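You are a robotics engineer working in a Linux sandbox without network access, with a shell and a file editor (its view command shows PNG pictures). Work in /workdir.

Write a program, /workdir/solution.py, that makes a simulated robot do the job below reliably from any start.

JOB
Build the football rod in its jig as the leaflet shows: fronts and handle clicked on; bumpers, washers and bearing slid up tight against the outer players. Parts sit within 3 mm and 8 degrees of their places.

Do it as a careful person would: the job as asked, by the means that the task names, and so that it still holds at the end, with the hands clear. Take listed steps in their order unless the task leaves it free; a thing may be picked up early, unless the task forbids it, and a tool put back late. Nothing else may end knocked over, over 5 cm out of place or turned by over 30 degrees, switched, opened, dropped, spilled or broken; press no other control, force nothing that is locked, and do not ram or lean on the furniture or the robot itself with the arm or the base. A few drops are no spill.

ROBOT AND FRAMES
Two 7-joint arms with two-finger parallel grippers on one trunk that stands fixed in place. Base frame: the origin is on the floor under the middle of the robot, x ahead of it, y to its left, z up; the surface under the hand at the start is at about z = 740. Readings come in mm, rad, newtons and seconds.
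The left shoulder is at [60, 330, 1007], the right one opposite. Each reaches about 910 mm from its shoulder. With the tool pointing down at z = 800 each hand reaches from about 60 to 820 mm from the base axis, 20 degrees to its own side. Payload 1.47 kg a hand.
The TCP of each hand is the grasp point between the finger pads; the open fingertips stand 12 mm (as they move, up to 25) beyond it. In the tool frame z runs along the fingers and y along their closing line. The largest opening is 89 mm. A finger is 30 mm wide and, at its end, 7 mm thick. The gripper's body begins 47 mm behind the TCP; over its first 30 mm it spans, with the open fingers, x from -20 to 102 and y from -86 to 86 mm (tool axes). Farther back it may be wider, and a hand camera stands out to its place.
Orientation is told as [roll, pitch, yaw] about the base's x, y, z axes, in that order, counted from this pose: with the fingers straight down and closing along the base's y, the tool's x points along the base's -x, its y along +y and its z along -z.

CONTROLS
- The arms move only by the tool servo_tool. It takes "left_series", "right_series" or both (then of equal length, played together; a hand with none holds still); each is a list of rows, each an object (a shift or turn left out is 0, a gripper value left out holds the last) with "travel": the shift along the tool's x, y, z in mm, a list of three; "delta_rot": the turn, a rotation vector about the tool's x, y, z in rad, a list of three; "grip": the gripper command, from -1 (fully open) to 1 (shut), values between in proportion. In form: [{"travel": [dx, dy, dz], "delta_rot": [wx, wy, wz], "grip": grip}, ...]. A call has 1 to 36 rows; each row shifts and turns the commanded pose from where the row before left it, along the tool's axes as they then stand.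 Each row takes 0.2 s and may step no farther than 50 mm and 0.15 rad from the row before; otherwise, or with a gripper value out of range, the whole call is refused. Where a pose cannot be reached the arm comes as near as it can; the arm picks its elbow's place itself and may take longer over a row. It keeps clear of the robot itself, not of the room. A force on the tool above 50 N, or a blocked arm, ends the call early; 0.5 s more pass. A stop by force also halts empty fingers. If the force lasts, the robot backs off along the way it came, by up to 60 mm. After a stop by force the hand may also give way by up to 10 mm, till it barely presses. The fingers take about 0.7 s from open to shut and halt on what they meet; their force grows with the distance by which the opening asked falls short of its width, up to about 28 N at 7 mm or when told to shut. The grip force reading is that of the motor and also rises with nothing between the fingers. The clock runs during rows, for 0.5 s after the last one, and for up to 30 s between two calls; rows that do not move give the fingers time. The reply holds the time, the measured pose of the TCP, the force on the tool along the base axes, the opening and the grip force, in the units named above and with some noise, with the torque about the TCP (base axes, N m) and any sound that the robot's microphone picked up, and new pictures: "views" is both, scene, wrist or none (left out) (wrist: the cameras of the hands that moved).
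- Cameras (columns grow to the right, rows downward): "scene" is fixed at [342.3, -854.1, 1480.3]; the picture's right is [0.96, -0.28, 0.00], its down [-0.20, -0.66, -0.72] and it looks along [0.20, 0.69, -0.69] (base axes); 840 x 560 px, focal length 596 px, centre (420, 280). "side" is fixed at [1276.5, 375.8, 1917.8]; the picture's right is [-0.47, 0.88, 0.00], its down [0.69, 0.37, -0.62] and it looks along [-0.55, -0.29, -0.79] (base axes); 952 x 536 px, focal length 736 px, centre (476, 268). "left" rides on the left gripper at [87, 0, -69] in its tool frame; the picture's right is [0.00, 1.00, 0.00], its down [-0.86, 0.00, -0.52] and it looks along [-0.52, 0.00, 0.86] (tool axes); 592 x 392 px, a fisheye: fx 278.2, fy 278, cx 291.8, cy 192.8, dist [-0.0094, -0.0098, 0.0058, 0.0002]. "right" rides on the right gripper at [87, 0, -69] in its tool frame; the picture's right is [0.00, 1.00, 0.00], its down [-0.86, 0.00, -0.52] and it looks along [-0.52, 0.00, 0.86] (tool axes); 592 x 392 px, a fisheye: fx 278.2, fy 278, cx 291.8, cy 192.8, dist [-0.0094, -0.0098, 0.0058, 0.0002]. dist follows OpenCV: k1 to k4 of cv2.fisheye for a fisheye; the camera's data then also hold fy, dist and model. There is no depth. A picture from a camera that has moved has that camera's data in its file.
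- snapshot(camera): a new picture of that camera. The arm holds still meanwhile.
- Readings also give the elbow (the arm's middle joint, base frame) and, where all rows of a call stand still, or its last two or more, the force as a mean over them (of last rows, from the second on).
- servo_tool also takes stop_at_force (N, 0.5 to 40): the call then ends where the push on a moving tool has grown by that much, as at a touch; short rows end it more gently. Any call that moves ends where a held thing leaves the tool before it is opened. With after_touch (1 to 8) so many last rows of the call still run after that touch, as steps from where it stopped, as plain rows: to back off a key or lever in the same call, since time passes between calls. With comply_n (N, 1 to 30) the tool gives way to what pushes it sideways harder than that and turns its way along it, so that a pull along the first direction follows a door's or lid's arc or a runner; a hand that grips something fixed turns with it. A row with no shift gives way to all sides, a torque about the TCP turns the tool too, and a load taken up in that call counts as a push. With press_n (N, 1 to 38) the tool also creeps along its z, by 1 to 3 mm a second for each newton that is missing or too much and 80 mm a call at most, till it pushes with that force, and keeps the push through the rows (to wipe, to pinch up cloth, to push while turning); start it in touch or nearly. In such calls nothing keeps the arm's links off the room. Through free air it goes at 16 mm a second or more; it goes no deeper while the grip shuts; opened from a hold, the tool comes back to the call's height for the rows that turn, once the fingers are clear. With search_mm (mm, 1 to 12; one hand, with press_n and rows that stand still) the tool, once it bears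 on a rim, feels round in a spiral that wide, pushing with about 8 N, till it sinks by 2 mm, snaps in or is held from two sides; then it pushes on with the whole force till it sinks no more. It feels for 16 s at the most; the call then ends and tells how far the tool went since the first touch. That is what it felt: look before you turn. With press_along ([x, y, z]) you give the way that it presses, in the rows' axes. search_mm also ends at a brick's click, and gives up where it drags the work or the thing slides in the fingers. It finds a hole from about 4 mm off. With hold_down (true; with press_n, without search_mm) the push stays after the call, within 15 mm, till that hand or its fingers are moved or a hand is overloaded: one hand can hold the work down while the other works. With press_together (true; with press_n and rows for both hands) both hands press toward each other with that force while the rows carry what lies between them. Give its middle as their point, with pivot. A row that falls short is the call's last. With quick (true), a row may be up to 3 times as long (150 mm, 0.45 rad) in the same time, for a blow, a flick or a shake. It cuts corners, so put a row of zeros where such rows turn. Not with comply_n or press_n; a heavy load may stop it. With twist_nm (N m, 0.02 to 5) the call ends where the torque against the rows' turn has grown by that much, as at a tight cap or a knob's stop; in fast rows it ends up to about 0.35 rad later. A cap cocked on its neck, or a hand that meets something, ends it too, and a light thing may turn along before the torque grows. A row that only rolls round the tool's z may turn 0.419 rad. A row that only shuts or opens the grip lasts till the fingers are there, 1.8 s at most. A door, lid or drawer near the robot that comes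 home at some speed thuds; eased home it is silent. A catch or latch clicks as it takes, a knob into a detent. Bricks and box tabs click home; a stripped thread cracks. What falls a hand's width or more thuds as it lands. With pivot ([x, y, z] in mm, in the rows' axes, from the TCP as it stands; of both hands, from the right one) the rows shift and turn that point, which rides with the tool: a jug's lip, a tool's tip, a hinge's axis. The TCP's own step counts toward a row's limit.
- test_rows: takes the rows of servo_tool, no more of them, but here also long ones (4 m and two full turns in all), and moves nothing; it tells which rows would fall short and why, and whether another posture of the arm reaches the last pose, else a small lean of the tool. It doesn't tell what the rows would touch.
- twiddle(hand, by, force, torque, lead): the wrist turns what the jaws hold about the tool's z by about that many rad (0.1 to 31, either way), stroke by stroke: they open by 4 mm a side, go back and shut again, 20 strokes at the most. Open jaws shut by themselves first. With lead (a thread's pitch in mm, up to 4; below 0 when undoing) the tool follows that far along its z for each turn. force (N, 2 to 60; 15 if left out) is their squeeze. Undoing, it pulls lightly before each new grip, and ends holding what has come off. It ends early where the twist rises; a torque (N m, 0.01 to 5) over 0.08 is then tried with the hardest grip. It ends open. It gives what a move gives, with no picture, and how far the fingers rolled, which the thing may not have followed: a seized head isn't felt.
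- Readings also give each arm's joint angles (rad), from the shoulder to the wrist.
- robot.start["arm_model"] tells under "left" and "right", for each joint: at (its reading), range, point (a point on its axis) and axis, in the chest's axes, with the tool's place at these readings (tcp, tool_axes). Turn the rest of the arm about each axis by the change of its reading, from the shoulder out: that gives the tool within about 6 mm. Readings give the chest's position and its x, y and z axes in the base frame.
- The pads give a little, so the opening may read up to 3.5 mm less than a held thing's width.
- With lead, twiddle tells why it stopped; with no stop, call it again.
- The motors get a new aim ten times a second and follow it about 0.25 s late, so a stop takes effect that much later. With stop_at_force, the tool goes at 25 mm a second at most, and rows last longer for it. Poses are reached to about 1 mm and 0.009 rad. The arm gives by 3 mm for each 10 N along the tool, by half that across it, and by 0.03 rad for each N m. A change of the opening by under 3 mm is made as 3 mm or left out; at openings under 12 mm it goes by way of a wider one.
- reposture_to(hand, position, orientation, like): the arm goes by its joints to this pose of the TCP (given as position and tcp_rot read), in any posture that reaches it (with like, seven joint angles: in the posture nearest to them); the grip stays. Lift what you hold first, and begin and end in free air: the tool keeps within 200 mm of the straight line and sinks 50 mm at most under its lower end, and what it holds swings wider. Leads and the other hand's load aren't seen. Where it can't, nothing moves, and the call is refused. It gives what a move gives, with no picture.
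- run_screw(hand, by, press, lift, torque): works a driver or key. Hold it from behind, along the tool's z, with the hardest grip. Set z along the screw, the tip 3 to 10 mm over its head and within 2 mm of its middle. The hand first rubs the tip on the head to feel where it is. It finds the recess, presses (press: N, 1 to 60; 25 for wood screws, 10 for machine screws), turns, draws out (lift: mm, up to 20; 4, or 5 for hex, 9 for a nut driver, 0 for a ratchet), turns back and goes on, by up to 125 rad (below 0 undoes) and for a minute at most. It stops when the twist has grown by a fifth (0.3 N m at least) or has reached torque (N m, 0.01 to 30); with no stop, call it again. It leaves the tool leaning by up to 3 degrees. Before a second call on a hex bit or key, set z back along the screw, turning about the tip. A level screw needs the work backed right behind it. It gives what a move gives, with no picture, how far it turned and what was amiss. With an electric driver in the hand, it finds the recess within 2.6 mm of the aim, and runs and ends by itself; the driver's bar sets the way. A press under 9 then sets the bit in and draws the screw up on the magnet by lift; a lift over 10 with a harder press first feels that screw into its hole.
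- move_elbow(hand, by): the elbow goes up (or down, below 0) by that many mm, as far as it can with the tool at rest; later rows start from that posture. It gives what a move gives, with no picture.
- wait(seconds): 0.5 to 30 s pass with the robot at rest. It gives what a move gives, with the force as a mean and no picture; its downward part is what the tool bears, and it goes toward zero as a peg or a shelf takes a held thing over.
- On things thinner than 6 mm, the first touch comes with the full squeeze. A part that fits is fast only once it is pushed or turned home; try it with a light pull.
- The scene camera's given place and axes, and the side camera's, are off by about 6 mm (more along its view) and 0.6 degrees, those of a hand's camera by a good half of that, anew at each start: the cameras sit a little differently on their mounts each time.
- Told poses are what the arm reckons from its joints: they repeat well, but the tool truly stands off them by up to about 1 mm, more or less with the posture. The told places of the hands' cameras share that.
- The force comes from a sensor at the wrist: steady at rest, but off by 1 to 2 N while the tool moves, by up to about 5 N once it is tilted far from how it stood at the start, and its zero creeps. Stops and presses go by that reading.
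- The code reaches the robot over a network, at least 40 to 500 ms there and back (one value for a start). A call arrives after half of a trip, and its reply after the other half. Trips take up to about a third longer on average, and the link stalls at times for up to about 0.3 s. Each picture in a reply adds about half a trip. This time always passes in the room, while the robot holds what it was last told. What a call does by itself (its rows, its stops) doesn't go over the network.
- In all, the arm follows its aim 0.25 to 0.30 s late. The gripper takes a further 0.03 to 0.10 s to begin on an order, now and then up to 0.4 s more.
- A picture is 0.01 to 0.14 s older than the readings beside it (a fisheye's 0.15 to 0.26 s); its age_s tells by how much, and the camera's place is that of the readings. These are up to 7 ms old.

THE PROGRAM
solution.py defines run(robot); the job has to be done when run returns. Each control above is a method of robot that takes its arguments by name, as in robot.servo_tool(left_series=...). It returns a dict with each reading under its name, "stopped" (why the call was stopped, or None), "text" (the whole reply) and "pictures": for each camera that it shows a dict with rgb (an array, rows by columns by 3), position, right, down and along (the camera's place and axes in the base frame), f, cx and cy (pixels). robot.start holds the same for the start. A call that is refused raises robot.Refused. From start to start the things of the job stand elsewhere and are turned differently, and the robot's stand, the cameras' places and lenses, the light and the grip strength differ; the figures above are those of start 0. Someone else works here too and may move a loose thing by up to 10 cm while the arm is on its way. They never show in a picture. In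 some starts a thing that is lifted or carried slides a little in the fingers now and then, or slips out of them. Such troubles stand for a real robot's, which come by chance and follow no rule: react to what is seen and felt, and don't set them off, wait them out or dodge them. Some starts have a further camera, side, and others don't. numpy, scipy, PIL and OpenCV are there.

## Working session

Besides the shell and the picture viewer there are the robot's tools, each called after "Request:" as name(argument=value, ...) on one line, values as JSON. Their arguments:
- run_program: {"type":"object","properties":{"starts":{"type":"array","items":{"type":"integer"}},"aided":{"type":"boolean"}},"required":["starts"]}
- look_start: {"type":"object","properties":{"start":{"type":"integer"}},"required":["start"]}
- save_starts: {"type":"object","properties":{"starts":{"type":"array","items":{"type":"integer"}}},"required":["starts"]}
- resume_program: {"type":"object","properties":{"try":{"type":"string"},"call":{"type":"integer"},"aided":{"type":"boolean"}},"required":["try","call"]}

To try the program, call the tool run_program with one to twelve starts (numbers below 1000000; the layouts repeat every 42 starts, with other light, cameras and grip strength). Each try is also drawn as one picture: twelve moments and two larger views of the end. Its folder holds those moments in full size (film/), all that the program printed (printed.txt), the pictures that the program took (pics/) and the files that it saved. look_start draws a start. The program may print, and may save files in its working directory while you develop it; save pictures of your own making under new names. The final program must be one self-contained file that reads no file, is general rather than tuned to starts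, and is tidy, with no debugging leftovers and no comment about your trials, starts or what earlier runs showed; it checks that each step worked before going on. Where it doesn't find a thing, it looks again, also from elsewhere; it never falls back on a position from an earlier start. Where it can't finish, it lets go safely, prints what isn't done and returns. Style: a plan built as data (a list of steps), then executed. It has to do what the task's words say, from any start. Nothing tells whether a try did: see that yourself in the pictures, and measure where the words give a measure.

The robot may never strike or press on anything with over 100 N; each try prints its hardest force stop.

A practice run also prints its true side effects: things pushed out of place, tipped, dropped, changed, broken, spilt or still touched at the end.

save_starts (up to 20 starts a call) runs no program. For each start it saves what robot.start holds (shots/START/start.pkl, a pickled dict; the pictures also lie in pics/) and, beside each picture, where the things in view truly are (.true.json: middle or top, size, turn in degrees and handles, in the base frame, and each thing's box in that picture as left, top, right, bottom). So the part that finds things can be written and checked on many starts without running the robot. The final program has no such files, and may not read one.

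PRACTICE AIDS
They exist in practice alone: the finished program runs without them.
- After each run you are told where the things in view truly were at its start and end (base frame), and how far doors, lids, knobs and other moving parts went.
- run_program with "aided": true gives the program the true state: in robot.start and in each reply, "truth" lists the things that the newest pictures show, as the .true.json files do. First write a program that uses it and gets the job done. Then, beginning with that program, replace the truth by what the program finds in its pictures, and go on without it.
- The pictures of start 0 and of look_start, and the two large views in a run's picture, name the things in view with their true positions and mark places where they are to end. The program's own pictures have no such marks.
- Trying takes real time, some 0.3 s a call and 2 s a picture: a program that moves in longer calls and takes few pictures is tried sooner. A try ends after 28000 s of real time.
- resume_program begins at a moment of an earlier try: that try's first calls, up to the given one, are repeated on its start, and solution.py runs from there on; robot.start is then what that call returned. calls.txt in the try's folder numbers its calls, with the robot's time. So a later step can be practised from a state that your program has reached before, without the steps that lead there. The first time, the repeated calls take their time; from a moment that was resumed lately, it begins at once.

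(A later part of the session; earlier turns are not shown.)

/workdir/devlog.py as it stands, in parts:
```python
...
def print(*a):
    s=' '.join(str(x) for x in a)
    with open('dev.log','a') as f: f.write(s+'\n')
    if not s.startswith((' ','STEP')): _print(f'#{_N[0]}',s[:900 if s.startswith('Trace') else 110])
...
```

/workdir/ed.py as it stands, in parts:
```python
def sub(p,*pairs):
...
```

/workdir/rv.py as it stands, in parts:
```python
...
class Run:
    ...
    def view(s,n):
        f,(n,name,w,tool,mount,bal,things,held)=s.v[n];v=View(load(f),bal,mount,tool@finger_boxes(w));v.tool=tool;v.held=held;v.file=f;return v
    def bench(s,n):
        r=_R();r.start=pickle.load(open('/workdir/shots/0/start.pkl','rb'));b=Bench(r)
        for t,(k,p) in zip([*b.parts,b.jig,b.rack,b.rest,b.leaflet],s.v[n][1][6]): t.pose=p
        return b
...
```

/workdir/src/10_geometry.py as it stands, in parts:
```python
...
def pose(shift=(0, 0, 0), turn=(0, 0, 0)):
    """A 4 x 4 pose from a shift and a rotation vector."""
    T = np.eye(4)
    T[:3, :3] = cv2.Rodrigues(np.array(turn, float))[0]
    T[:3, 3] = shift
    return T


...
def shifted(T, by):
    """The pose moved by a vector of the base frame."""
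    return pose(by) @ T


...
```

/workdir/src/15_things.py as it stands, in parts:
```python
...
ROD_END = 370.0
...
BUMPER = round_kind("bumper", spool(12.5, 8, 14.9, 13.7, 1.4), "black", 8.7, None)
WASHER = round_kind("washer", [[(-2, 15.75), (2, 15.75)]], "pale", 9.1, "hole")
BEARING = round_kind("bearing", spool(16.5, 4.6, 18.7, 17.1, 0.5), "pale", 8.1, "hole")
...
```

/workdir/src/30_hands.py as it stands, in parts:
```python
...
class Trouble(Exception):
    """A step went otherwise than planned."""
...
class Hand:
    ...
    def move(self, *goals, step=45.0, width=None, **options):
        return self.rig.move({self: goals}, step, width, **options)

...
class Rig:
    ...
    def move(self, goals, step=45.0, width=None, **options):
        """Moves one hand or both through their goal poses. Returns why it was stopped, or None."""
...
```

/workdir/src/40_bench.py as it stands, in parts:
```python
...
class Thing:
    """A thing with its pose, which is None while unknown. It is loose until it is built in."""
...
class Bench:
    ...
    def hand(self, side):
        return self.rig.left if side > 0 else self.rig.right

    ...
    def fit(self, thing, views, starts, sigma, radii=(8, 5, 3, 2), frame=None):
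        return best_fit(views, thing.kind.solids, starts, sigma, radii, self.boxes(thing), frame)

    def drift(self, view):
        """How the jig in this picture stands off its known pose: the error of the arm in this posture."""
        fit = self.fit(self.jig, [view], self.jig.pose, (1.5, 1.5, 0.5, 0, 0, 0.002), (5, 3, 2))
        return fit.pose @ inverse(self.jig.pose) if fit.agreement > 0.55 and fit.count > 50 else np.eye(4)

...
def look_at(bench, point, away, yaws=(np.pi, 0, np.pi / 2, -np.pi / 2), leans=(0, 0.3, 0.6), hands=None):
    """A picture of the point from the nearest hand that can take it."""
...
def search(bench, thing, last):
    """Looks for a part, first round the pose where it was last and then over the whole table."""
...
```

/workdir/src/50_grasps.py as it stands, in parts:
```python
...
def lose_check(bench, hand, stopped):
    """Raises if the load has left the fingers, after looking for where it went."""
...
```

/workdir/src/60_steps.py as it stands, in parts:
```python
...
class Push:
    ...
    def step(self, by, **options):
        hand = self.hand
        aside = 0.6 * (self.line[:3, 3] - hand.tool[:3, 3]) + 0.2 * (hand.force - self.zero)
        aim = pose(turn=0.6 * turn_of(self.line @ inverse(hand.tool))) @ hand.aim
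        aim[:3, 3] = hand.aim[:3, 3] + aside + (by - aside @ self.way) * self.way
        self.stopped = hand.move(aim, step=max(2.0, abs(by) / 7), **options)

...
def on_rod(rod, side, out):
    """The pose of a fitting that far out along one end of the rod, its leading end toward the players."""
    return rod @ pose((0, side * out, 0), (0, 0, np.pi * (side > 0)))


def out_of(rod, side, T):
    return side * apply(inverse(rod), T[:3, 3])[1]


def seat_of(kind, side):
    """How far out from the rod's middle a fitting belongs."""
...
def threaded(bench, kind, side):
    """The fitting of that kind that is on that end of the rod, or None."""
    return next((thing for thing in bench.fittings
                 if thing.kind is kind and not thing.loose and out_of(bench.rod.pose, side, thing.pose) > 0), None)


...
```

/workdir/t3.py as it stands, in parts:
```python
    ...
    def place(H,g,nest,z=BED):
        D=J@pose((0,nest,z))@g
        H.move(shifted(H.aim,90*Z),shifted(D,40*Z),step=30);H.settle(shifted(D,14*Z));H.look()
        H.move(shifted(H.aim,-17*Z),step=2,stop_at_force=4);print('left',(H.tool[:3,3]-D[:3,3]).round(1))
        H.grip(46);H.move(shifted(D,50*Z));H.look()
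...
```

```bash
cd /workdir && cat src/60_steps.py src/70_plan.py
```

```text
# ---------------------------------------------------------------- pushing

class Push:
    """Drives a hand along a straight line against resistance, though the arm bends aside under load."""

    def __init__(self, hand, way, line=None):
        self.hand, self.way, self.zero = hand, way, hand.force
        self.line = hand.tool if line is None else line
        self.snaps, self.stopped = hand.rig.snaps, None

    @property
    def snapped(self):
        return self.hand.rig.snaps > self.snaps

    @property
    def gone(self):
        return (self.hand.tool[:3, 3] - self.line[:3, 3]) @ self.way

    @property
    def force(self):
        return (self.zero - self.hand.force) @ self.way

    @property
    def over(self):
        """Whether something has snapped in or slipped out."""
        return self.snapped or "left the tool" in (self.stopped or "")

    def step(self, by, **options):
        hand = self.hand
        aside = 0.6 * (self.line[:3, 3] - hand.tool[:3, 3]) + 0.2 * (hand.force - self.zero)
        aim = pose(turn=0.6 * turn_of(self.line @ inverse(hand.tool))) @ hand.aim
        aim[:3, 3] = hand.aim[:3, 3] + aside + (by - aside @ self.way) * self.way
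        self.stopped = hand.move(aim, step=max(2.0, abs(by) / 7), **options)

    def advance(self, length, most):
        """Goes on till it has gone that far, pushes with that force, or something snaps in or slips."""
        by = 3.0
        for _ in range(60):
            before, left = self.gone, length - self.gone
            if left < 0.5 or self.force > most or self.over:
                return
            by = min(by, left + 0.5, 1 + (most - self.force) / 4 if by <= 3 else by)
            self.step(by, **({"stop_at_force": 6} if by > 4 else {}))
            by = float(np.clip(2.5 * (self.gone - before), 3, 45))

    def coax(self, length):
        """Goes on that far with little force, wriggling the load free where it catches."""
        for radius in (0.8, 1.4, 2.0, 1.4, 2.0):
            self.advance(length, 5)
            if self.gone > length - 2 or self.over:
                return
            self.ease_off()
            self.stopped = wriggle(self.hand, radius, self.way)

    def ease_off(self):
        for _ in range(8):
            if self.force > 1.5:
                self.step(-min(0.4 * self.force + 0.5, 8))


# ---------------------------------------------------------------- the players

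NUDGES = [(0, 0), (0, 0), (1.2, 0), (-1.2, 0), (0, 1.2), (0, -1.2), (2.2, 0), (-2.2, 0)]


def lay_half(bench, kind, goal, above, seated):
    """Lays a half on the goal from that far above it; it is to go down to within seated. Returns the hand and the half."""
    hand = fetch(bench, bench.loose(kind), goal, bench.rig.hands)
    thing = hand.load
    for _ in range(2):
        carry(bench, hand, shifted(goal, 17 * Z))
        seen = bench.drift(look_at_load(bench, hand)) @ goal
        lose_check(bench, hand, lower(hand, seen, above, 3, 10))
        for radius in (1.2, 2.2, 3.2):
            if thing.pose[2, 3] - seen[2, 3] > seated:
                lose_check(bench, hand, wriggle(hand, radius, -Z))
        if thing.pose[2, 3] - seen[2, 3] <= seated:
            let_go(hand, 35)
            return hand, thing
    raise Trouble(f"the {kind.name} does not go down into its place")


def check_half(bench, hand, thing, goal):
    view = hand.look()
    goal_here = bench.drift(view) @ goal
    fit = bench.fit(thing, [view], goal_here, (2, 2, 1.5, 0.03, 0.03, 0.03))
    ends = [(-55, 0, 7), (55, 0, 7), (GROOVE, TORSO, 7)]
    off = np.abs(apply(fit.pose, ends) - apply(goal_here, ends)).max(0)
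    if fit.agreement < 0.5 or np.any(off > (2.2, 2.2, 4)):
        search(bench, thing, goal)
        raise Trouble(f"the {thing.kind.name} does not lie in its place")
    thing.pose = goal


def seat_back(bench, nest):
    goal = bench.jig.pose @ pose((0, nest, BED))
    hand, back = lay_half(bench, BACK, goal, 12, 3.5)
    check_half(bench, hand, back, goal)
    back.loose = False


def press_chest(hand, goal, along):
    """Presses with shut fingers on the front at the goal, that far toward its head."""
    yaw, lean = yaw_and_lean(hand.tool)
    tops = [pad_pose(apply(goal, (along, 0, HALF + 1)), yaw, share * lean, 0) for share in (0, 0.5, 1)]
    top = next((T for T in tops if hand.reaches(T)), tops[-1])
    hand.move(shifted(top, 20 * Z), width=0)
    hand.settle(shifted(top, 7 * Z), 0.8)
    push = Push(hand, -Z)
    push.step(11, stop_at_force=4)
    push.advance(14, 45)
    push.ease_off()
    hand.move(shifted(hand.aim, 35 * Z), width=50)


def click_front(bench, nest):
    goal, snaps = bench.jig.pose @ pose((0, nest, BED + HALF)), bench.rig.snaps
    hand, front = lay_half(bench, FRONT, goal, 8, 2.4)
    for along in (10, 20, 0):
        if bench.rig.snaps == snaps:
            check_half(bench, hand, front, goal)
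            press_chest(hand, goal, along)
    if bench.rig.snaps == snaps:
        raise Trouble("the front did not click")
    front.pose, front.loose = goal, False


# ---------------------------------------------------------------- the rod

def rod_holds(bench, goal):
    """For both hands, tool poses in the rod's frame, each with a hole in front of its camera."""
    rod, room = bench.rod, bench.room(bench.rod)
    for lean in (0.3, 0.4, 0.2, 0.5, 0.1, 0, 0.6):
        holds = {hand: tool_pose((0, hole + 60 * hand.side, 0), hand.side * np.pi / 2, -lean * Y) @ pose((0, 0, -15))
                 for hand, hole in zip(bench.rig.hands, HOLES[1:])}
        if all(hand.reaches(T @ hold) and clearance(T @ hold @ gripper_boxes(28), room, 3) > 0.5
               for hand, hold in holds.items() for T in (rod.pose, goal)):
            return holds
    raise Trouble("the hands cannot take hold of the rod")


def fit_rod(bench, view, T, y, sigma):
    """Fits the rod about its point y. It starts from several places, since a reflection can pass for the outline."""
    starts = [T @ pose(across * X) for across in np.array([0, -1.2, 1.2]) * sigma[0]]
    return bench.fit(bench.rod, [view], starts, sigma, (10, 6, 3, 2)[sigma[0] < 2:], T @ pose(y * Y))


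def sight_rod(bench, hand, T, sigma):
    """Looks at the rod, expected at T, before a hand. Returns the view, the middle of its hole and that hole's roll."""
    view, y = hand.look(), HOLES[1 if hand.side > 0 else 2]
    up = -hand.tool[:3, 2] @ T[:3, :3]
    lean = pose(turn=np.arctan2(up[0], up[2]) * Y)
    fit = fit_rod(bench, view, T @ lean, y, sigma)
    seen = fit.pose @ inverse(lean)
    score, shift, roll = find_hole(view, seen, y)
    if score < (0.38 if fit.agreement > 0.35 else 0.5):
        raise Trouble("a hole of the rod is not where it should be")
    return view, apply(seen, (0, y + shift, 0)), roll


def take_rod(bench, goal):
    rig, rod = bench.rig, bench.rod
    holds = rod_holds(bench, goal)
    for hand, hold in holds.items():
        go(bench, hand, backed(rod.pose @ hold, 40), 36)
    try:
        left, right = (sight_rod(bench, hand, rod.pose, (3, 0, 0.5, 0.002, 0, 0.01))[1] for hand in rig.hands)
    except Trouble:
        find_rack_and_rod(bench)
        raise
    along = unit(left - right)
    across = unit(np.cross(along, Z))
    rod.pose = pose((left + right) / 2 - along * np.mean(HOLES[1:]))
    rod.pose[:3, :3] = np.c_[across, along, np.cross(across, along)]
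    rig.settle({hand: backed(rod.pose @ hold, 24) for hand, hold in holds.items()}, 0.8)
    rig.move({hand: [backed(hand.aim, -24)] for hand in holds}, 8, stop_at_force=5)
    if all(distance(hand.tool, rod.pose @ hold) < 3.5 for hand, hold in holds.items()):
        rig.grip(rig.hands, 0)
        if all(11 < hand.width < 19 for hand in rig.hands):
            for hand in rig.hands:
                hand.load, hand.held = rod, inverse(hand.tool) @ rod.pose
            return
        rig.grip(rig.hands, 36)
    rig.move({hand: [backed(hand.aim, HOVER)] for hand in holds})
    raise Trouble("the fingers did not get round the rod")


def move_rod(bench, poses, step=18, **options):
    """Moves the rod through the poses with both hands, and raises if one of them has lost it."""
    rig = bench.rig
    stopped = rig.move({hand: [T @ inverse(hand.held) for T in poses] for hand in rig.hands}, step, **options)
    if "left the tool" in (stopped or "") or any(not 11 < hand.width < 19 for hand in rig.hands):
        raise Trouble("the rod is not in both hands")
    return stopped


def lay_rod(bench):
    rig, rod, goal = bench.rig, bench.rod, bench.jig.pose @ ROD_IN_JIG
    take_rod(bench, goal)
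    move_rod(bench, [at_height(rod.pose, goal[2, 3] + 30), shifted(goal, 30 * Z)])
    for nudge in NUDGES:
        move_rod(bench, [shifted(goal, 16 * Z)])
        sights = [sight_rod(bench, hand, hand.tool @ hand.held, (0.3, 0, 1.5, 0.005, 0, 0.005)) for hand in rig.hands]
        roll = np.mean([sight[2] for sight in sights])
        misses = np.array([apply(bench.drift(view) @ goal, (0, y, 0)) - hole for (view, hole, _), y in zip(sights, HOLES[1:])])
        misses[:, 1] = misses[:, 1].mean()
        for hand, miss in zip(rig.hands, misses):
            hand.held = inverse(shifted(hand.tool, miss)) @ goal @ pose(turn=roll * (abs(roll) > 0.06) * Y)
        targets = {hand: goal @ pose((*nudge, 0)) @ inverse(hand.held) for hand in rig.hands}
        rig.settle({hand: shifted(T, 13 * Z) for hand, T in targets.items()}, 0.5)
        rig.move({hand: [shifted(hand.aim, -15 * Z)] for hand in rig.hands}, 2.5, stop_at_force=5)
        move_rod(bench, [])
        if all(hand.tool[2, 3] - T[2, 3] < 3 for hand, T in targets.items()):
            break
    else:
        raise Trouble("the rod does not go down over the pins")
    for hand in rig.hands:
        hand.load = None
    rig.grip(rig.hands, 30)
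    rig.move({hand: [backed(hand.aim, 40)] for hand in rig.hands}, 20)
    rod.pose, rod.loose = goal, False
    for hand, y in zip(rig.hands, HOLES[1:]):
        view, hole, _ = sight_rod(bench, hand, goal, (1, 0, 2, 0.005, 0, 0.005))
        if np.any(np.abs(apply(bench.drift(view) @ goal, (0, y, 0)) - hole) > (3, 3, 5)):
            raise Trouble("the rod does not lie over the pins")


# ---------------------------------------------------------------- the fittings

PROBES = [(0, 0), (0, -1.8), (0, 1.8), (1.8, 0), (-1.8, 0), (0, 0), (0, -3.4), (0, 3.4)]


def on_rod(rod, side, out):
    """The pose of a fitting that far out along one end of the rod, its leading end toward the players."""
    return rod @ pose((0, side * out, 0), (0, 0, np.pi * (side > 0)))


def out_of(rod, side, T):
    return side * apply(inverse(rod), T[:3, 3])[1]


def seat_of(kind, side):
    """How far out from the rod's middle a fitting belongs."""
    if kind is HANDLE:
        return ROD_END - 6.5
    stack = (BUMPER, WASHER, BEARING)
    inner = sum(2 * other.half_length for other in stack[:stack.index(kind)])
    return side * HOLES[0 if side > 0 else 2] + TORSO + inner + kind.half_length


def start_on_rod(bench, hand):
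    """Gets the load over the rod's end. Returns the push that does it and how far out that began."""
    thing, side, rod = hand.load, hand.side, bench.rod
    entry = ROD_END + thing.kind.half_length
    for x, z in PROBES:
        carry(bench, hand, on_rod(rod.pose, side, entry + 22))
        view = look_at_load(bench, hand)
        fit = fit_rod(bench, view, rod.pose, side * ROD_END, (2, 2, 0.5, 0, 0, 0.003))
        seen = fit.pose if fit.agreement > 0.45 else rod.pose
        start = on_rod(seen, side, entry + 4) @ pose((x, 0, z)) @ inverse(hand.held)
        hand.settle(start)
        push = Push(hand, -side * rod.pose[:3, 1], start)
        push.step(13, stop_at_force=4)
        lose_check(bench, hand, push.stopped)
        if push.gone > 8:
            return push, entry + 4
        hand.move(shifted(hand.aim, -(push.gone + 8) * push.way), step=8)
    raise Trouble(f"the {thing.kind.name} does not go over the rod's end")


def slide_home(push, kind, length):
    """Slides a fitting that far and then up tight, or till it snaps in."""
    push.advance(length - 4, 40)
    if not push.snapped and push.gone > length - 6:
        push.advance(length + 4, 45 if kind is HANDLE else push.force + 5)


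def thread(bench, kind, side):
    """Puts a fitting on one end of the rod and slides it as far as the hand can go. Returns it."""
    hand, rod = bench.hand(side), bench.rod
    fetch(bench, bench.loose(kind), on_rod(rod.pose, side, ROD_END + kind.half_length + 22), [hand])
    thing = hand.load
    push, out = start_on_rod(bench, hand)
    length, room = out - seat_of(kind, side), bench.room(thing, rod)
    opened, palm = gripper_boxes(round(hand.width + 9)), gripper_boxes(round(hand.width))[6:]
    free = next((d - 5 for d in np.arange(14, length, 2) if clearance(shifted(push.line, d * push.way) @ opened, room, 1) < 0
                 or clearance(shifted(push.line, d * push.way) @ palm, bench.boxes(among=[rod]), 3) < 2), None)
    push.coax(min(length - 8, free or length))
    if free is None:
        slide_home(push, kind, length)
    else:
        push.advance(free, 40)
    push.ease_off()
    thing.pose, thing.loose = on_rod(rod.pose, side, out - push.gone), False
    let_go(hand)
    return thing


def shove(bench, thing, side):
    """Pushes a fitting along the rod to its place from behind, with the fingers astride the rod."""
    hand, rod, kind = bench.hand(side), bench.rod, thing.kind
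    out, width = out_of(rod.pose, side, thing.pose), 12.5 if kind is HANDLE else 21
    astride = on_rod(np.eye(4), side, out + kind.half_length + 19) @ pad_pose((0, 0, -7), -np.pi / 2, (0, 0, 0), width)
    travel(bench, hand, backed(rod.pose @ astride, HOVER), width)
    fit = fit_rod(bench, hand.look(), rod.pose, side * out, (2, 0, 0.5, 0, 0, 0.003))
    start = (fit.pose if fit.agreement > 0.45 else rod.pose) @ astride
    hand.settle(backed(start, 28))
    hand.move(backed(hand.aim, -28), step=7, stop_at_force=2.5)
    if distance(hand.tool, start) > 3:
        hand.move(backed(hand.aim, HOVER))
        raise Trouble("the fingers did not get astride the rod")
    push = Push(hand, -side * rod.pose[:3, 1], start)
    slide_home(push, kind, out + 4 - seat_of(kind, side))
    push.ease_off()
    thing.pose = on_rod(rod.pose, side, min(out, out + 4 - push.gone))
    hand.move(shifted(hand.aim, -3 * push.way), shifted(hand.aim, HOVER * Z - 3 * push.way), step=20)


def gap_of(bench, thing, side):
    """Looks from above at a fitting on the rod and returns how far it is from its place."""
    rod, kind = bench.rod, thing.kind
    view = look_at(bench, thing.pose[:3, 3], 150, hands=[bench.hand(side)])
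    seen = bench.drift(view) @ rod.pose
    out, seat = out_of(rod.pose, side, thing.pose), seat_of(kind, side)
    for starts in ((out, out + 3), np.arange(seat, ROD_END + kind.half_length, 4)):
        fit = bench.fit(thing, [view], [on_rod(seen, side, start) for start in starts], (1, 2, 0.5, 0.02, 0, 0.02), (6, 3, 2))
        if fit.agreement > 0.6:
            thing.pose = on_rod(rod.pose, side, out_of(seen, side, fit.pose))
            return out_of(seen, side, fit.pose) - seat
    thing.loose = True
    search(bench, thing, thing.pose)
    raise Trouble(f"the {kind.name} is not on the rod")


def threaded(bench, kind, side):
    """The fitting of that kind that is on that end of the rod, or None."""
    return next((thing for thing in bench.fittings
                 if thing.kind is kind and not thing.loose and out_of(bench.rod.pose, side, thing.pose) > 0), None)


def fit_ring(bench, kind, side):
    thing = threaded(bench, kind, side) or thread(bench, kind, side)
    for _ in range(3):
        if gap_of(bench, thing, side) < 1.5:
            return
        shove(bench, thing, side)
    raise Trouble(f"the {kind.name} does not go up tight")


def click_handle(bench):
    snaps = bench.rig.snaps
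    handle = threaded(bench, HANDLE, -1) or thread(bench, HANDLE, -1)
    for _ in range(3):
        if bench.rig.snaps == snaps:
            gap_of(bench, handle, -1)
            shove(bench, handle, -1)
    if bench.rig.snaps == snaps:
        raise Trouble("the handle did not click")


# ---------------------------------------------------------------- the plan

LEFT, RIGHT = 1, -1
ATTEMPTS = 10
Step = namedtuple("Step", "name action arguments")
PLAN = [
    Step("find the jig", find_jig, ()),
    Step("learn the left camera", calibrate, (LEFT,)),
    Step("learn the right camera", calibrate, (RIGHT,)),
    Step("find the rack and the rod", find_rack_and_rod, ()),
    Step("find the backs", find_players, (BACK, RIGHT)),
    Step("find the fronts", find_players, (FRONT, LEFT)),
    Step("lay the left back in its nest", seat_back, (NESTS[0],)),
    Step("lay the middle back in its nest", seat_back, (NESTS[1],)),
    Step("lay the right back in its nest", seat_back, (NESTS[2],)),
    Step("lay the rod over the pins", lay_rod, ()),
    Step("click the right front on", click_front, (NESTS[2],)),
    Step("click the middle front on", click_front, (NESTS[1],)),
    Step("click the left front on", click_front, (NESTS[0],)),
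    Step("slide the left bumper on", fit_ring, (BUMPER, LEFT)),
    Step("slide the right bumper on", fit_ring, (BUMPER, RIGHT)),
    Step("slide the left washer on", fit_ring, (WASHER, LEFT)),
    Step("slide the right washer on", fit_ring, (WASHER, RIGHT)),
    Step("slide the bearing on", fit_ring, (BEARING, RIGHT)),
    Step("click the handle on", click_handle, ()),
    Step("see that the right side is still tight", fit_ring, (BEARING, RIGHT)),
    Step("see that the left side is still tight", fit_ring, (WASHER, LEFT)),
]


def empty_hands(bench):
    """Sets what a hand holds down on the free table, or else lowers it where it is till it touches, and lets go."""
    rig = bench.rig
    for hand in rig.hands:
        if hand.width < 10:
            hand.load = None
        if hand.load not in (None, bench.rod):
            with suppress(Trouble):
                put_aside(bench, hand)
    holding = [hand for hand in rig.hands if hand.load]
    if holding:
        rig.move({hand: [shifted(hand.aim, -120 * Z)] for hand in holding}, 5, stop_at_force=4)
        for hand in holding:
            hand.load = None
        rig.grip(holding, max(hand.width for hand in holding) + 12)
        rig.move({hand: [backed(hand.aim, HOVER)] for hand in holding}, 20)


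def perform(bench, step):
    """Does a step, trying again from what is then seen if it goes wrong. False if it stays undone."""
    for _ in range(ATTEMPTS):
        try:
            step.action(bench, *step.arguments)
            return True
        except Exception as trouble:
            print(f"{step.name}: {trouble}")
            empty_hands(bench)
    return False


def run(robot):
    bench = Bench(robot)
    undone = list(PLAN)
    while undone and perform(bench, undone[0]):
        undone.pop(0)
    for hand in bench.rig.hands:
        with suppress(Trouble):
            park(bench, hand)
    print("Not done: " + "; ".join(step.name for step in undone) if undone else "The football rod is built.")
```

```bash
cd /workdir && cat mkdev.py devlog.py lg.sh rv.py x_drop.py; cat m33.py
```

```text
"""mkdev.py [stop=N] [resume=run:step] [extra=file]: builds a logging solution.py"""
import sys,glob,pickle
s=''.join(open(f).read() for f in sorted(glob.glob('/workdir/src/[0-9]*.py')))+open('/workdir/devlog.py').read()
for a in sys.argv[1:]:
    k,v=a.split('=')
    if k=='stop': s+=f'_STOP={v}\n'
    if k=='extra': s+=open(v).read()
    if k=='resume':
        r,i=v.split(':');d=glob.glob('/workdir/runs/'+r.replace('.','_start') if '.' in r else f'/workdir/runs/{r}_*')[0];st=pickle.load(open(glob.glob(d+'/**/dev.pkl',recursive=True)[0],'rb'))['states'][int(i)]
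        s+=f'_RESUME=({i},{st!r})\n';print('resume',d,'call',st[0])
open('/workdir/solution.py','w').write(s);compile(s,'s','exec')


# ---- development logging
import sys as _sys, pickle as _pickle, traceback as _tb
_N=[0];_B=[None];_P=[0]
_print=print;_LOG=[]
def print(*a):
    s=' '.join(str(x) for x in a)
    with open('dev.log','a') as f: f.write(s+'\n')
    if not s.startswith((' ','STEP')): _print(f'#{_N[0]}',s[:900 if s.startswith('Trace') else 110])
class _Count:
    def __init__(s,r): s.r=r;s.start=r.start;s.Refused=r.Refused
    def __getattr__(s,k):
        f=getattr(s.r,k)
        def g(**a):
            _N[0]+=1;r=f(**a);_P[0]+=len(r.get('pictures') or {});return r
        return g
for _k in ('swing','raise_elbow'):
    def _w(f,k):
        def g(h,*a):
            n=h.rig.reading['time_s'];f(h,*a);print(f"    #{_N[0]} {k} {h.name} {'REFUSED ' if n==h.rig.reading['time_s'] else ''}p={h.tool[:3,3].round()} j={np.round(h.rig.reading[h.name+'_joint angles'],1).tolist()}")
        return g
    setattr(Hand,_k,_w(getattr(Hand,_k),_k))
_send=Rig.send
def _logsend(self,series,**o):
    r=_send(self,series,**o);R=self.reading
    snd=[l.split(';')[0].replace('the force on the tool changed by as much as was asked','FORCE')[:110] for l in R['text'].split('\n') if l.split(':')[0] not in ('time_s','chest position','chest axes','stops so far') and (l.startswith(('left hand','right hand')) or not l.startswith(('left','right','truth')))]
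    for h in series:
        y,l=yaw_and_lean(h.tool)
        print(f"    #{_N[0]} {R['time_s']:.0f}s {h.name[0]} n={len(series[h])} {'saf' if o else ''} p={R[h.name+'_position']} yaw={y:.2f} lean={l[:2].round(2)} w={h.width} g={h.grip_force} F={R[h.name+'_wrist_force']} j={np.round(R[h.name+'_joint angles'],1).tolist()}".replace(', ',' '),snd or '')
        _JOINTS.append((_N[0],h.name,h.tool,R[h.name+'_joint angles'],R[h.name+'_elbow']))
    return r
Rig.send=_logsend
_look=Hand.look
def _loglook(self):
    v=_look(self);_A.clear();print(f"  look #{_N[0]} {self.name} by {_sys._getframe(1).f_code.co_name}/{_sys._getframe(2).f_code.co_name} w={self.width}")
    _VIEWS.append((_N[0],self.name,self.width,self.tool,self.mount,self.balance,[(t.kind.name,t.pose) for t in _things()],self.held if self.load else None));_TRUTH[_N[0]]=self.rig.reading.get('truth');return v
_VIEWS=[];_TRUTH={};_JOINTS=[]
Hand.look=_loglook
def _things(): b=_B[0];return [*b.parts,b.jig,b.rack,b.rest,b.leaflet]
def _truth(thing,T):
    ts=[t for t in _B[0].rig.reading.get('truth',[]) if t['name'].endswith(thing.kind.name)]
    if not ts: return ''
    c=apply(T,(0,0,7 if thing.kind in (BACK,FRONT) else 0));t=min(ts,key=lambda t:np.linalg.norm(c-t['centre']))
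    return f"truth {t['centre']} yaw {t['yaw']} tilt {t['tilt']} err {(c-t['centre']).round(1)}"
_fit=Bench.fit;_A=[]
def _logfit(self,thing,views,T,sigma,*a,**k):
    f=_fit(self,thing,views,T,sigma,*a,**k);who=_sys._getframe(1);who=who.f_back if who.f_code.co_name[0]=='<' else who
    _A.append(f.agreement)
    many=who.f_code.co_name in('calibrate','identify','candidates','gap_of')
    if not many: print(f"  fit {thing.kind.name} in {who.f_code.co_name} a={f.agreement:.2f}/{f.count} d={f.x[:3].round(1)} {np.degrees(f.x[3:]).round(1)} at {f.pose[:3,3].round(1)}",_truth(thing,f.pose))
    return f
Bench.fit=_logfit
def _wrap(name,show):
    f=globals()[name]
    def g(*a,**k):
        t=time.process_time();r=f(*a,**k);t=time.process_time()-t
        if r is not None or name!='plan_grasp': print(f"  {name}: {show(r,*a)}"+f" ({t:.0f}s)"*(t>1))
        return r
    globals()[name]=g
_wrap('lower',lambda r,h,g,*a:f"high {h.load.pose[2,3]-g[2,3]:.1f}")
_wrap('find_hole',lambda r,*a:np.round(r,2))
_wrap('gap_of',lambda r,b,t,s:f"{r:.1f} best {max(_A[1:]):.2f} n={len(_A)-1} {_truth(t,t.pose)}")
_wrap('plan_grasp',lambda r,*a:r and f"{r.hand.name} {r.thing.kind.name} {r.thing.pose[:2,3].round()} cost {r.cost:.2f} tool {r.grasp.tool[:3,3].round()} {yaw_and_lean(r.grasp.tool)[1].round(2)} yaw {yaw_and_lean(r.grasp.tool)[0]:.1f} open {r.opening}")
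for _n in ('relay','rake'): _wrap(_n,lambda r,*a:r)
def _show(t): return f"{t.kind.name} at {t.pose[:3,3].round(1)} x{t.pose[:3,0].round(2)} y{t.pose[:3,1].round(2)} {_truth(t,t.pose)}"
_wrap('examine',lambda r,b,t,*a:r and _show(t))
_bf=best_fit
def best_fit(*a):
    f=_bf(*a)
    if _sys._getframe(1).f_code.co_name=='moved': _A.append(f.agreement)
    return f
_wrap('look_at_load',lambda r,b,h:f"{np.round(_A,2)} in tool {h.held[:3,3].round(1)} {_show(h.load)}")
_wrap('candidates',lambda r,*a:[T[:3,3].round().tolist() for T in r[:3]])
_srun=Scan.run
def _logscan(self,*a):
    t=time.process_time();r=_srun(self,*a)
    if _sys._getframe(1).f_code.co_name not in('identify','candidates','<listcomp>'): print(f"  scan in {_sys._getframe(1).f_code.co_name}",[(round(float(s),2),*T[:2,3].round().tolist()) for s,T in r[:5]],f"{time.process_time()-t:.1f}s")
    return r
Scan.run=_logscan
_STATES={}
def _state(b):
    return dict(things=[(None if t.pose is None else t.pose.tolist(),t.loose) for t in _things()],hands=[(h.mount.tolist(),h.balance.tolist(),h.aim.tolist(),float(h.yaw)) for h in b.rig.hands])
def _dump():
    _pickle.dump(dict(states=_STATES,views=_VIEWS,joints=_JOINTS,truth=_TRUTH),open('dev.pkl','wb'))
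_perform=perform
def perform(bench,step):
    _B[0]=bench;i=next(i for i,s in enumerate(_PLAN) if s is step)
    print(f"STEP {i} {step.name} after call {_N[0]} t={bench.rig.reading['time_s']:.0f} cpu={time.process_time():.0f}");_STATES[i]=(_N[0],_state(bench));_dump()
    if i>=_STOP: return False
    r=_perform(bench,step)
    if step.action is calibrate:
        h=bench.hand(*step.arguments);print('  mount',h.mount[:3,3].round(2),turn_of(h.mount).round(4),'jig',bench.jig.pose[:3,3].round(2),round(yaw_of(bench.jig.pose),4))
    return r
_empty=empty_hands
def empty_hands(b):
    e=_sys.exc_info()[1]
    if not isinstance(e,Trouble): print(_tb.format_exc()[-800:])
    _empty(b)
_PLAN=list(PLAN);_STOP=99;_RESUME=None
_Bench=Bench
def Bench(robot):
    if _RESUME:
        robot.start['arm_model']={'left':{'point':[[60,330,0]]},'right':{'point':[[60,-330,0]]}}
        robot.start['pictures']={k:{'rgb':np.full((8,8,3),99)} for k in('left','right')}
    b=_B[0]=_Bench(robot)
    if _RESUME:
        i,(_N[0],st)=_RESUME;del PLAN[:i]
        for t,(p,l) in zip(_things(),st['things']): t.pose,t.loose=None if p is None else np.array(p),l
        for h,(m,ba,a,y) in zip(b.rig.hands,st['hands']): h.mount,h.balance,h.aim,h.yaw=np.array(m),np.array(ba,np.float32),np.array(a),y
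    return b
_run=run
def run(robot):
    np.set_printoptions(suppress=True)
    try: _run(_Count(robot))
    except Exception: print(_tb.format_exc())
    _dump()
#!/bin/bash
# lg.sh run[.start] fromRegex toRegex [q|j]: part of the log; q leaves the moves out, j shows joints
case $1 in *.*) d=/workdir/runs/${1/./_start};; *) d=$(ls -d /workdir/runs/${1}* | head -1);; esac
f=$(find $d -name dev.log)
if [ "$4" = q ]; then sed -n "/$2/,/$3/p" $f | grep -v -e "^    #[^'\"]*$" -e "^  look #" -e "in drift" -e "FORCE'\]$" | sed -e 's/ j=\[[^]]*\]//' | cut -c1-${W:-200}
elif [ "$4" = j ]; then sed -n "/$2/,/$3/p" $f | grep -e "^    #" -e "^[^ ]" | sed -e 's/lean=\[ *-\?0\.0\?1\? *-\?0\.0\?1\? *\] //' -e 's/ w=.* j=/ j=/' | cut -c1-${W:-200}
else sed -n "/$2/,/$3/p" $f | sed -e 's/lean=\[ *-\?0\.0\?1\? *-\?0\.0\?1\? *\] //' -e 's/ j=\[[^]]*\]//' | cut -c1-${W:-200}; fi
"""views of a run by call number"""
from dv2 import *
from sb import crop
class _R: pass
class Run:
    def __init__(s,r):
        s.d=glob.glob(f'/workdir/runs/{r}_*' if '.' not in r else '/workdir/runs/'+r.replace('.','_start'))[0];s.p=pickle.load(open(glob.glob(s.d+'/**/dev.pkl',recursive=True)[0],'rb'))
        fs=sorted((f for f in glob.glob(s.d+'/pics/*.png') if not f.split('/')[-1].startswith('000')),key=lambda f:int(f.split('/')[-1].split('_')[0]))
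        s.v={v[0]:(f,v) for f,v in zip(fs[-len(s.p['views']):],s.p['views'])}
    def view(s,n):
        f,(n,name,w,tool,mount,bal,things,held)=s.v[n];v=View(load(f),bal,mount,tool@finger_boxes(w));v.tool=tool;v.held=held;v.file=f;return v
    def bench(s,n):
        r=_R();r.start=pickle.load(open('/workdir/shots/0/start.pkl','rb'));b=Bench(r)
        for t,(k,p) in zip([*b.parts,b.jig,b.rack,b.rest,b.leaflet],s.v[n][1][6]): t.pose=p
        return b
    def show(s,ns,cols=3,sc=1,gain=1.3): tile([cv2.putText(img(s.view(n),sc,gain),str(n),(5,16),0,.6,(255,255,0),1) for n in ns],cols)
if __name__=='__main__':
    import sys;Run(sys.argv[1]).show([int(a) for a in sys.argv[4:]],int(sys.argv[2]),float(sys.argv[3]))

def _true(b,name,near):
    ts=[t for t in b.rig.reading.get('truth',[]) if t['name'].endswith(name)]
    return min(ts,key=lambda t:np.linalg.norm(np.array(t['centre'])[:2]-near[:2])) if ts else None
def _drop(bench,i,dx,dy,high,tilt):
    th=bench.fittings[i];j=bench.jig.pose[:3,3]
    goal=pose((j[0]+dx,j[1]+dy,TABLE+high+th.kind.radius),(tilt,0,0))
    goal=pose(goal[:3,3],np.pi*Z*(dy>0))@pose(turn=(tilt,0,0))
    try: h=fetch(bench,[th],goal,bench.rig.hands)
    except Trouble as t: print('drop failed',t);return
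    carry(bench,h,goal);let_go(h);th.pose=None;th.loose=False;p=goal[:3,3]*(1,1,0)+TABLE*Z
    for yaws in ((np.pi,.8,-.8),(0,np.pi/2,-np.pi/2)):
        try: look_at(bench,p,260,yaws)
        except Trouble: pass
        t=_true(bench,th.kind.name,p)
    print('dropped',t and (t['name'],t['centre'],t['yaw'],t['tilt']))
    if t:
        for yaws in ((np.pi, 0, 0.8, -0.8), (np.pi / 2, -np.pi / 2, 2.4, -2.4)):
            with suppress(Trouble): look_at(bench,np.array(t['centre'],float),170,yaws)
PLAN[6:]=[Step('drop',_drop,a) for a in ((0,0,370,35,0.3),(3,-25,-95,45,0.2),(1,-170,120,35,0.3),(4,-150,-150,35,0.2))]
_PLAN=list(PLAN)
import dv2,sys
from m29 import *
SC=[]
_f=Bench.fit
def lf(s,th,views,T,sig,*a,**k):
    f=_f(s,th,views,T,sig,*a,**k)
    if sig is FREE and f.count>40 and abs(clearance(f.pose@th.kind.boxes,s.room(th),7))<7 and not s.taken(th,f.pose): SC.append((f.all_round,f.agreement,f.count,f.pose))
    return f
Bench.fit=lf
def best():
    b=max(SC,key=lambda x:x[0],default=None);SC.clear()
    return 'none' if b is None else f'{b[0]:.2f} a={b[1]:.2f} n={b[2]} at {b[3][:3,3].round()} tilt {np.degrees(np.arccos(abs(b[3][2,1]))):.0f}'
if sys.argv[1]=='p':
  for R,s,kind,t,ns in drops():
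    if t and len(ns)==4 and (t[2:]!=(90,) or kind is BUMPER):
        b=R.bench(ns[2]);th=Thing(kind);out=[]
        for n in ns[:2]:
            v=R.view(n);c=candidates(b,th,v,v.eye+260*v.tool[:3,:3]@np.array([-.34,0,.94]));out.append(next((i for i,T in enumerate(c) if np.linalg.norm(T[:2,3]-t[0][:2])<22),None))
        SC.clear();T=identify(b,th,[R.view(n) for n in ns[2:]],pose(t[0]+(8,-5,0)))
        print(s,kind.name[:4],t[0],t[2],'rank',out,best(),'err',None if T is None else (T[:3,3]-t[0]).round(1),flush=True)
else:
  for r in sys.argv[2:]:
    R=Run(r);L=open(R.d+'/dev.log').read();ns=[int(n) for n in re.findall(r'look #(\d+) \w+ by look_at/examine',L)][:36]
    for a,c in zip(ns[::2],ns[1::2]):
        vs=[R.view(a),R.view(c)];b=R.bench(a);g=pose(vs[0].eye+170*vs[0].tool[:3,:3]@np.array([-.34,0,.94]));o=[]
        for kind in (WASHER,BUMPER,BEARING):
            identify(b,Thing(kind),vs,g);x=best()
            if x[:3] not in ('non','0.0','0.1','0.2','0.3'): o.append(kind.name[:4]+' '+x)
        print(r,a,g[:3,3].round(),o,flush=True)
```

```bash
cd /workdir && W=185 ./lg.sh 019.6 "STEP 14" "STEP 15" q | head -40; python rv.py 019.6 3 0.6 345 349 351 355 357
```

```text
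STEP 14 slide the right bumper on after call 278 t=454 cpu=40
  plan_grasp: right bumper [681.  41.] cost 2.43 tool [-0.  1. 24.] [ 0.5 -0.   0. ] yaw -1.6 open 36.0
  fit bumper in refit a=0.79/56 d=[-0.2  0.8 -0. ] [-0.  -0.   0.2] at [680.7  41.3 763. ] truth [682.0, 41.0, 763.0] yaw -180.0 tilt 90 err [-1.3  0.3 -0. ]
  fit washer in refit a=0.86/29 d=[0.4 1.4 0. ] [ 0.   0.  -0.3] at [680.3 156.9 764. ] truth [681.0, 156.0, 764.0] yaw -180.0 tilt 90 err [-0.7  0.9  0. ]
  fit bumper in refit a=0.58/64 d=[ 3.1  0.1 -0. ] [ 0.   0.  -0.7] at [683.8  41.4 763. ] truth [682.0, 41.0, 763.0] yaw -180.0 tilt 90 err [ 1.8  0.4 -0. ]
  fit washer in refit a=1.00/38 d=[1. 1. 0.] [0.  0.  0.1] at [682.4  -8.4 764. ] truth [683.0, -9.0, 764.0] yaw -179.0 tilt 90 err [-0.6  0.6  0. ]
  fit bearing in refit a=0.98/85 d=[ 0.7  0.1 -0. ] [0.  0.  0.2] at [682.6 -64.4 767. ] truth [684.0, -64.0, 767.0] yaw -179.0 tilt 90 err [-1.4 -0.4 -0. ]
slide the right bumper on: the fingers met something beside the bumper
  plan_grasp: right bumper [684.  41.] cost 1.04 tool [ 0. -2. 19.] [-0.2 -0.   0. ] yaw -1.6 open 36.0
  fit bumper in refit a=0.84/57 d=[-2.3  2.1  0. ] [0.  0.  0.6] at [681.4  43.5 763. ] truth [682.0, 41.0, 763.0] yaw -180.0 tilt 90 err [-0.6  2.5  0. ]
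    #298 486s r n=1  p=[680.7 39.1 807.8] yaw=1.58 lean=[0.2  0.01] w=36.0 g=0.1 F=[0.0 -0.8 1.7] ['stops so far: 1, the hardest at 50 N', 'stopped in row 1 (right hand): the force on t
    #300 487s r n=1  p=[680.2 29.5 848.9] yaw=1.58 lean=[0.2  0.01] w=36.0 g=0.0 F=[-0.6 -0.6 -1.1] ['stops so far: 1, the hardest at 50 N']
    #301 491s r n=15  p=[633.1 140.4 856.2] yaw=3.14 lean=[ 0.18 -0.24] w=60.4 g=0.1 F=[-0.4 -0.6 0.7] ['stops so far: 1, the hardest at 50 N']
  fit washer in refit a=0.88/26 d=[ 0.1 -0.7 -0. ] [ 0.  -0.   0.8] at [680.4 156.2 764. ] truth [681.0, 156.0, 764.0] yaw -180.0 tilt 90 err [-0.6  0.2  0. ]
    #303 493s r n=5  p=[655.8 43.1 863.5] yaw=-3.14 lean=[0. 0.] w=60.4 g=0.1 F=[-0.3 -0.4 0.8] ['stops so far: 1, the hardest at 50 N']
  fit bumper in refit a=0.76/63 d=[-0.2 -1.9  0. ] [ 0.  -0.   0.2] at [681.2  41.6 763. ] truth [682.0, 41.0, 763.0] yaw -180.0 tilt 90 err [-0.8  0.6  0. ]
    #305 495s r n=4  p=[657.4 -8.9 864.4] yaw=-3.14 lean=[0. 0.] w=60.4 g=0.1 F=[-0.4 -0.5 0.6] ['stops so far: 1, the hardest at 50 N']
  fit washer in refit a=1.00/38 d=[-0.1  0.2  0. ] [ 0.   0.  -0.2] at [682.3  -8.3 764. ] truth [683.0, -9.0, 764.0] yaw -179.0 tilt 90 err [-0.7  0.7  0. ]
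    #307 497s r n=3  p=[657.2 -64.9 867.5] yaw=-3.14 lean=[0. 0.] w=60.4 g=0.0 F=[-0.4 -0.5 0.5] ['stops so far: 1, the hardest at 50 N']
  fit bearing in refit a=0.99/83 d=[ 0.3  0.9 -0. ] [-0.   0.  -0.7] at [682.9 -63.5 767. ] truth [684.0, -64.0, 767.0] yaw -179.0 tilt 90 err [-1.1  0.5 -0. ]
slide the right bumper on: the fingers met something beside the bumper
  plan_grasp: right bumper [681.  42.] cost 2.62 tool [-0. -4. 24.] [ 0.7 -0.   0. ] yaw -1.6 open 36.0
    #309 502s r n=17  p=[691.4 8.4 821.9] yaw=-1.62 lean=[0.7  0.14] w=36.4 g=0.2 F=[-0.5 -0.5 0.3] ['stops so far: 1, the hardest at 50 N']
  fit bumper in refit a=0.76/62 d=[-0.1 -0.5 -0. ] [ 0.  -0.   0.4] at [681.1  41.2 763. ] truth [682.0, 41.0, 763.0] yaw -180.0 tilt 90 err [-0.9  0.2  0. ]
    #311 504s r n=1  p=[687.8 21.6 804.2] yaw=-1.61 lean=[0.7  0.14] w=36.4 g=0.1 F=[-0.6 -0.5 0.8] ['stops so far: 1, the hardest at 50 N']
    #312 506s r n=4 saf p=[685.0 37.0 786.9] yaw=-1.61 lean=[0.7  0.14] w=36.0 g=0.0 F=[0.7 -1.1 1.1] ['stops so far: 1, the hardest at 50 N']
    #313 507s r n=1  p=[684.9 37.0 786.8] yaw=-1.61 lean=[0.7  0.14] w=28.8 g=4.5 F=[-0.3 -0.5 0.7] ['stops so far: 1, the hardest at 50 N']
    #314 515s r n=36  p=[737.6 -297.2 797.2] yaw=-1.57 lean=[0.7  0.01] w=28.8 g=3.8 F=[-0.3 -0.5 0.3] ['stops so far: 1, the hardest at 50 N']
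    #315 520s r n=25  p=[594.8 -484.1 818.7] yaw=-1.57 lean=[0.7  0.01] w=28.8 g=4.5 F=[-0.4 -0.6 0.5] ['stops so far: 1, the hardest at 50 N']
  look_at_load: [0.77 0.9  0.94] in tool [-15.6  -0.2  24. ] bumper at [ 594.5 -480.6  790.3] x[ 1.  0. -0.] y[-0.  1.  0.] truth [595.0, -480.0, 794.0] yaw 0.0 tilt 90 err [-0.5 -0.6 -
  fit rod in fit_rod a=0.89/144 d=[-1.1 -0.2 -0.1] [-0.   0.   0.1] at [595.5 -75.4 796. ] truth [596.0, -76.0, 796.0] yaw -180.0 tilt 90 err [-0.5  0.6 -0. ]
    #317 523s r n=1  p=[596.0 -465.5 823.5] yaw=-1.57 lean=[0.7  0.01] w=28.8 g=4.3 F=[-0.3 -0.5 0.5] ['stops so far: 1, the hardest at 50 N']
    #318 524s r n=1  p=[597.2 -465.9 824.4] yaw=-1.57 lean=[0.7  0.01] w=28.8 g=4.4 F=[-0.3 -0.5 0.5] ['stops so far: 1, the hardest at 50 N']
    #319 525s r n=1  p=[595.7 -465.4 824.0] yaw=-1.57 lean=[0.7  0.01] w=28.8 g=4.6 F=[-0.3 -0.8 0.4] ['stops so far: 1, the hardest at 50 N']
    #320 525s r n=1  p=[595.7 -465.3 824.0] yaw=-1.57 lean=[0.7  0.01] w=28.8 g=4.9 F=[-0.4 -0.5 0.2] ['stops so far: 1, the hardest at 50 N']
    #322 528s r n=2  p=[596.2 -474.2 824.3] yaw=-1.57 lean=[ 0.7 -0. ] w=28.4 g=3.7 F=[-0.3 -0.4 0.5] ['stops so far: 1, the hardest at 50 N']
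    #323 530s r n=4  p=[595.1 -484.2 823.8] yaw=-1.57 lean=[0.7 0. ] w=28.4 g=3.5 F=[-0.5 -0.3 0.5] ['stops so far: 1, the hardest at 50 N']
  look_at_load: [0.61 0.7  1.  ] in tool [-13.4  -0.3  21.4] bumper at [ 594.7 -480.8  798.8] x[ 1. -0. -0.] y[ 0.    0.94 -0.34] truth [595.0, -481.0, 799.0] yaw -50.0 tilt 70 err [-0.
  fit rod in fit_rod a=0.87/141 d=[ 1.4  2.2 -0.1] [-0.  0.  0.] at [595.8 -73.  796. ] truth [596.0, -74.0, 796.0] yaw -180.0 tilt 90 err [-0.2  1.  -0. ]
    #325 533s r n=3  p=[596.7 -471.5 817.0] yaw=-1.56 lean=[1.04 0.01] w=28.4 g=3.3 F=[-0.5 -0.6 0.1] ['stops so far: 1, the hardest at 50 N']
```

View /workdir/tmp/a.png

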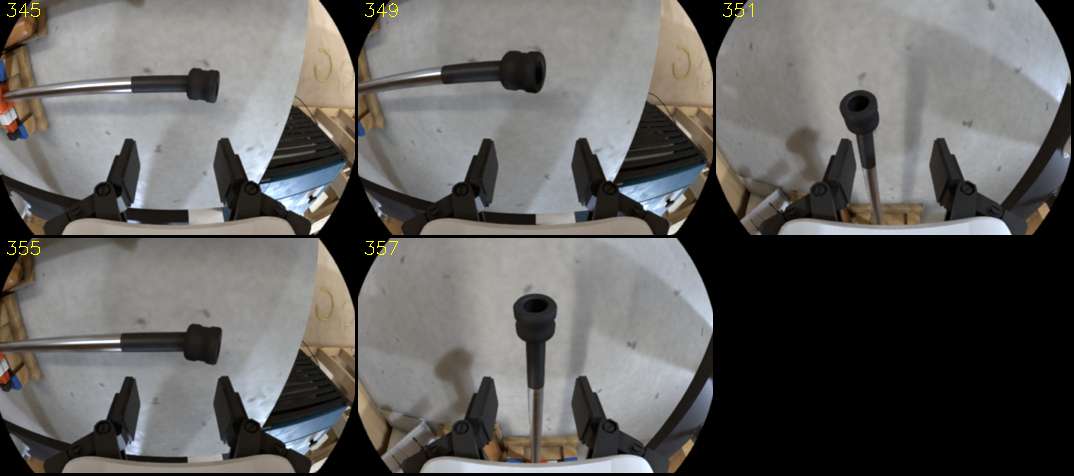

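```bash
cd /workdir && cat > m34.py <<'E'
from rv import *
R=Run('019.6')
for n in (345,349,355,357):
    v=R.view(n);b=R.bench(n);th=Thing(BUMPER)
    for t in b.fittings:
        if t.kind is BUMPER and (t.pose is None or t.pose[1,3]<-250): t.pose=None
    seen=b.drift(v)@b.rod.pose
    print(n,seen[:3,3].round(1))
    for kind in (BUMPER,WASHER,BEARING):
      th=Thing(kind)
      st=[on_rod(seen,-1,ROD_END-d)@pose(turn=tilt*X)@pose(-kind.half_length*Y) for tilt in (-.4,0,.4) for d in (3,9)]
      f=b.fit(th,[v],st,(1.5,3,3,.15,0,.1),(8,5,3,2))
      print('  ',kind.name,round(f.agreement,2),round(f.all_round,2),f.count,f.pose[:3,3].round(1),f.pose[:3,1].round(2))
E
python m34.py
```

```text
345 [594.7 -75.2 796.1]
   bumper 0.92 0.95 65 [ 594.7 -449.4  799. ] [-0.02  0.93 -0.37]
   washer 0.53 0.55 38 [ 595.  -441.7  795.4] [0.03 0.99 0.1 ]
   bearing 0.28 0.3 99 [ 593.  -454.3  804.6] [-0.09  0.93 -0.34]
349 [594.7 -75.2 796.1]
   bumper 0.96 0.96 97 [ 594.8 -449.   799.5] [-0.02  0.93 -0.38]
   washer 0.3 0.44 83 [ 594.4 -441.5  795. ] [-0.02  0.9  -0.43]
   bearing 0.15 0.13 108 [ 594.9 -450.7  789.6] [0.05 0.95 0.29]
355 [594.7 -75.2 796.1]
   bumper 0.92 0.94 75 [ 594.7 -449.5  799.1] [-0.02  0.93 -0.38]
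   washer 0.26 0.45 58 [ 594.  -444.4  796.2] [0.02 0.93 0.38]
   bearing 0.22 0.24 122 [ 593.4 -454.4  804.7] [-0.09  0.94 -0.33]
357 [594.7 -75.2 796.1]
   bumper 0.95 0.94 99 [ 594.9 -449.7  799.4] [-0.02  0.93 -0.37]
   washer 0.54 0.67 79 [ 594.7 -440.5  793.1] [-0.01  0.93 -0.36]
   bearing 0.21 0.23 174 [ 592.8 -457.4  802. ] [-0.11  0.94 -0.31]
```

```bash
cd /workdir && cat > e3.py <<'E'
from ed import sub
sub('60',
'''        push.step(13, stop_at_force=4)
        lose_check(bench, hand, push.stopped)
        if push.gone > 8:
            return push, entry + 4
        hand.move(shifted(hand.aim, -(push.gone + 8) * push.way), step=8)
''','''        push.step(13, stop_at_force=4)
        if push.gone <= 8 and not push.over:
            push.step(-8 - push.gone)
        if push.gone > 8 or push.over:
            return push, entry + 4
''',
('''def gap_of(''','''def threaded('''),
'''def gap_of(bench, thing, side):
    """Looks from above at a fitting on the rod and returns how far it is from its place. It may sit cocked on the tip."""
    rod, kind = bench.rod, thing.kind
    view = look_at(bench, thing.pose[:3, 3], 150, hands=[bench.hand(side)])
    seen = bench.drift(view) @ rod.pose
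    out, seat = out_of(rod.pose, side, thing.pose), seat_of(kind, side)
    near, anywhere = ([on_rod(seen, side, at) for at in outs]
                      for outs in ((out, out + 3), np.arange(seat, ROD_END + kind.half_length, 4)))
    cocked = [on_rod(seen, side, ROD_END - deep) @ pose(turn=tilt * X) @ pose(-kind.half_length * Y)
              for tilt, deep in product((-0.4, 0, 0.4), (3, 9))]
    for starts, play, least in ((near, 1, 0.6), (anywhere, 1, 0.6), (cocked, 5, 0.72)):
        fit = bench.fit(thing, [view], starts, (1, 2, 0.5 * play, 0.02 * play, 0, 0.02 * play), (8, 6, 3, 2)[play == 1:])
        if fit.agreement > least:
            out = out_of(seen, side, fit.pose) + (starts is cocked) * kind.radius * abs(fit.pose[2, 1])
            thing.pose = on_rod(rod.pose, side, out)
            return out - seat
    thing.loose = True
    search(bench, thing, thing.pose)
    raise Trouble(f"the {kind.name} is not on the rod")


''')
E
python e3.py; cat ed.py; sed -n '/^def gap_of/,/^def fit_ring/p' src/60_steps.py | tail -12
```

```text
def sub(p,*pairs):
    import glob
    p=glob.glob(f'/workdir/src/{p}_*')[0] if p.isdigit() else p
    s=open(p).read()
    for a,b in zip(pairs[::2],pairs[1::2]):
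        if isinstance(a,tuple):
            assert s.count(a[0])==1,(p,a,s.count(a[0]))
            i=s.index(a[0]);j=s.index(a[1],i+1) if a[1] else len(s);s=s[:i]+b+s[j:]
        else:
            assert s.count(a)==1,(p,a,s.count(a));s=s.replace(a,b)
    open(p,'w').write(s)
    thing.loose = True
    search(bench, thing, thing.pose)
    raise Trouble(f"the {kind.name} is not on the rod")


def threaded(bench, kind, side):
    """The fitting of that kind that is on that end of the rod, or None."""
    return next((thing for thing in bench.fittings
                 if thing.kind is kind and not thing.loose and out_of(bench.rod.pose, side, thing.pose) > 0), None)


def fit_ring(bench, kind, side):
```

```bash
cd /workdir && python mkdev.py
```

```text
(no output)
```

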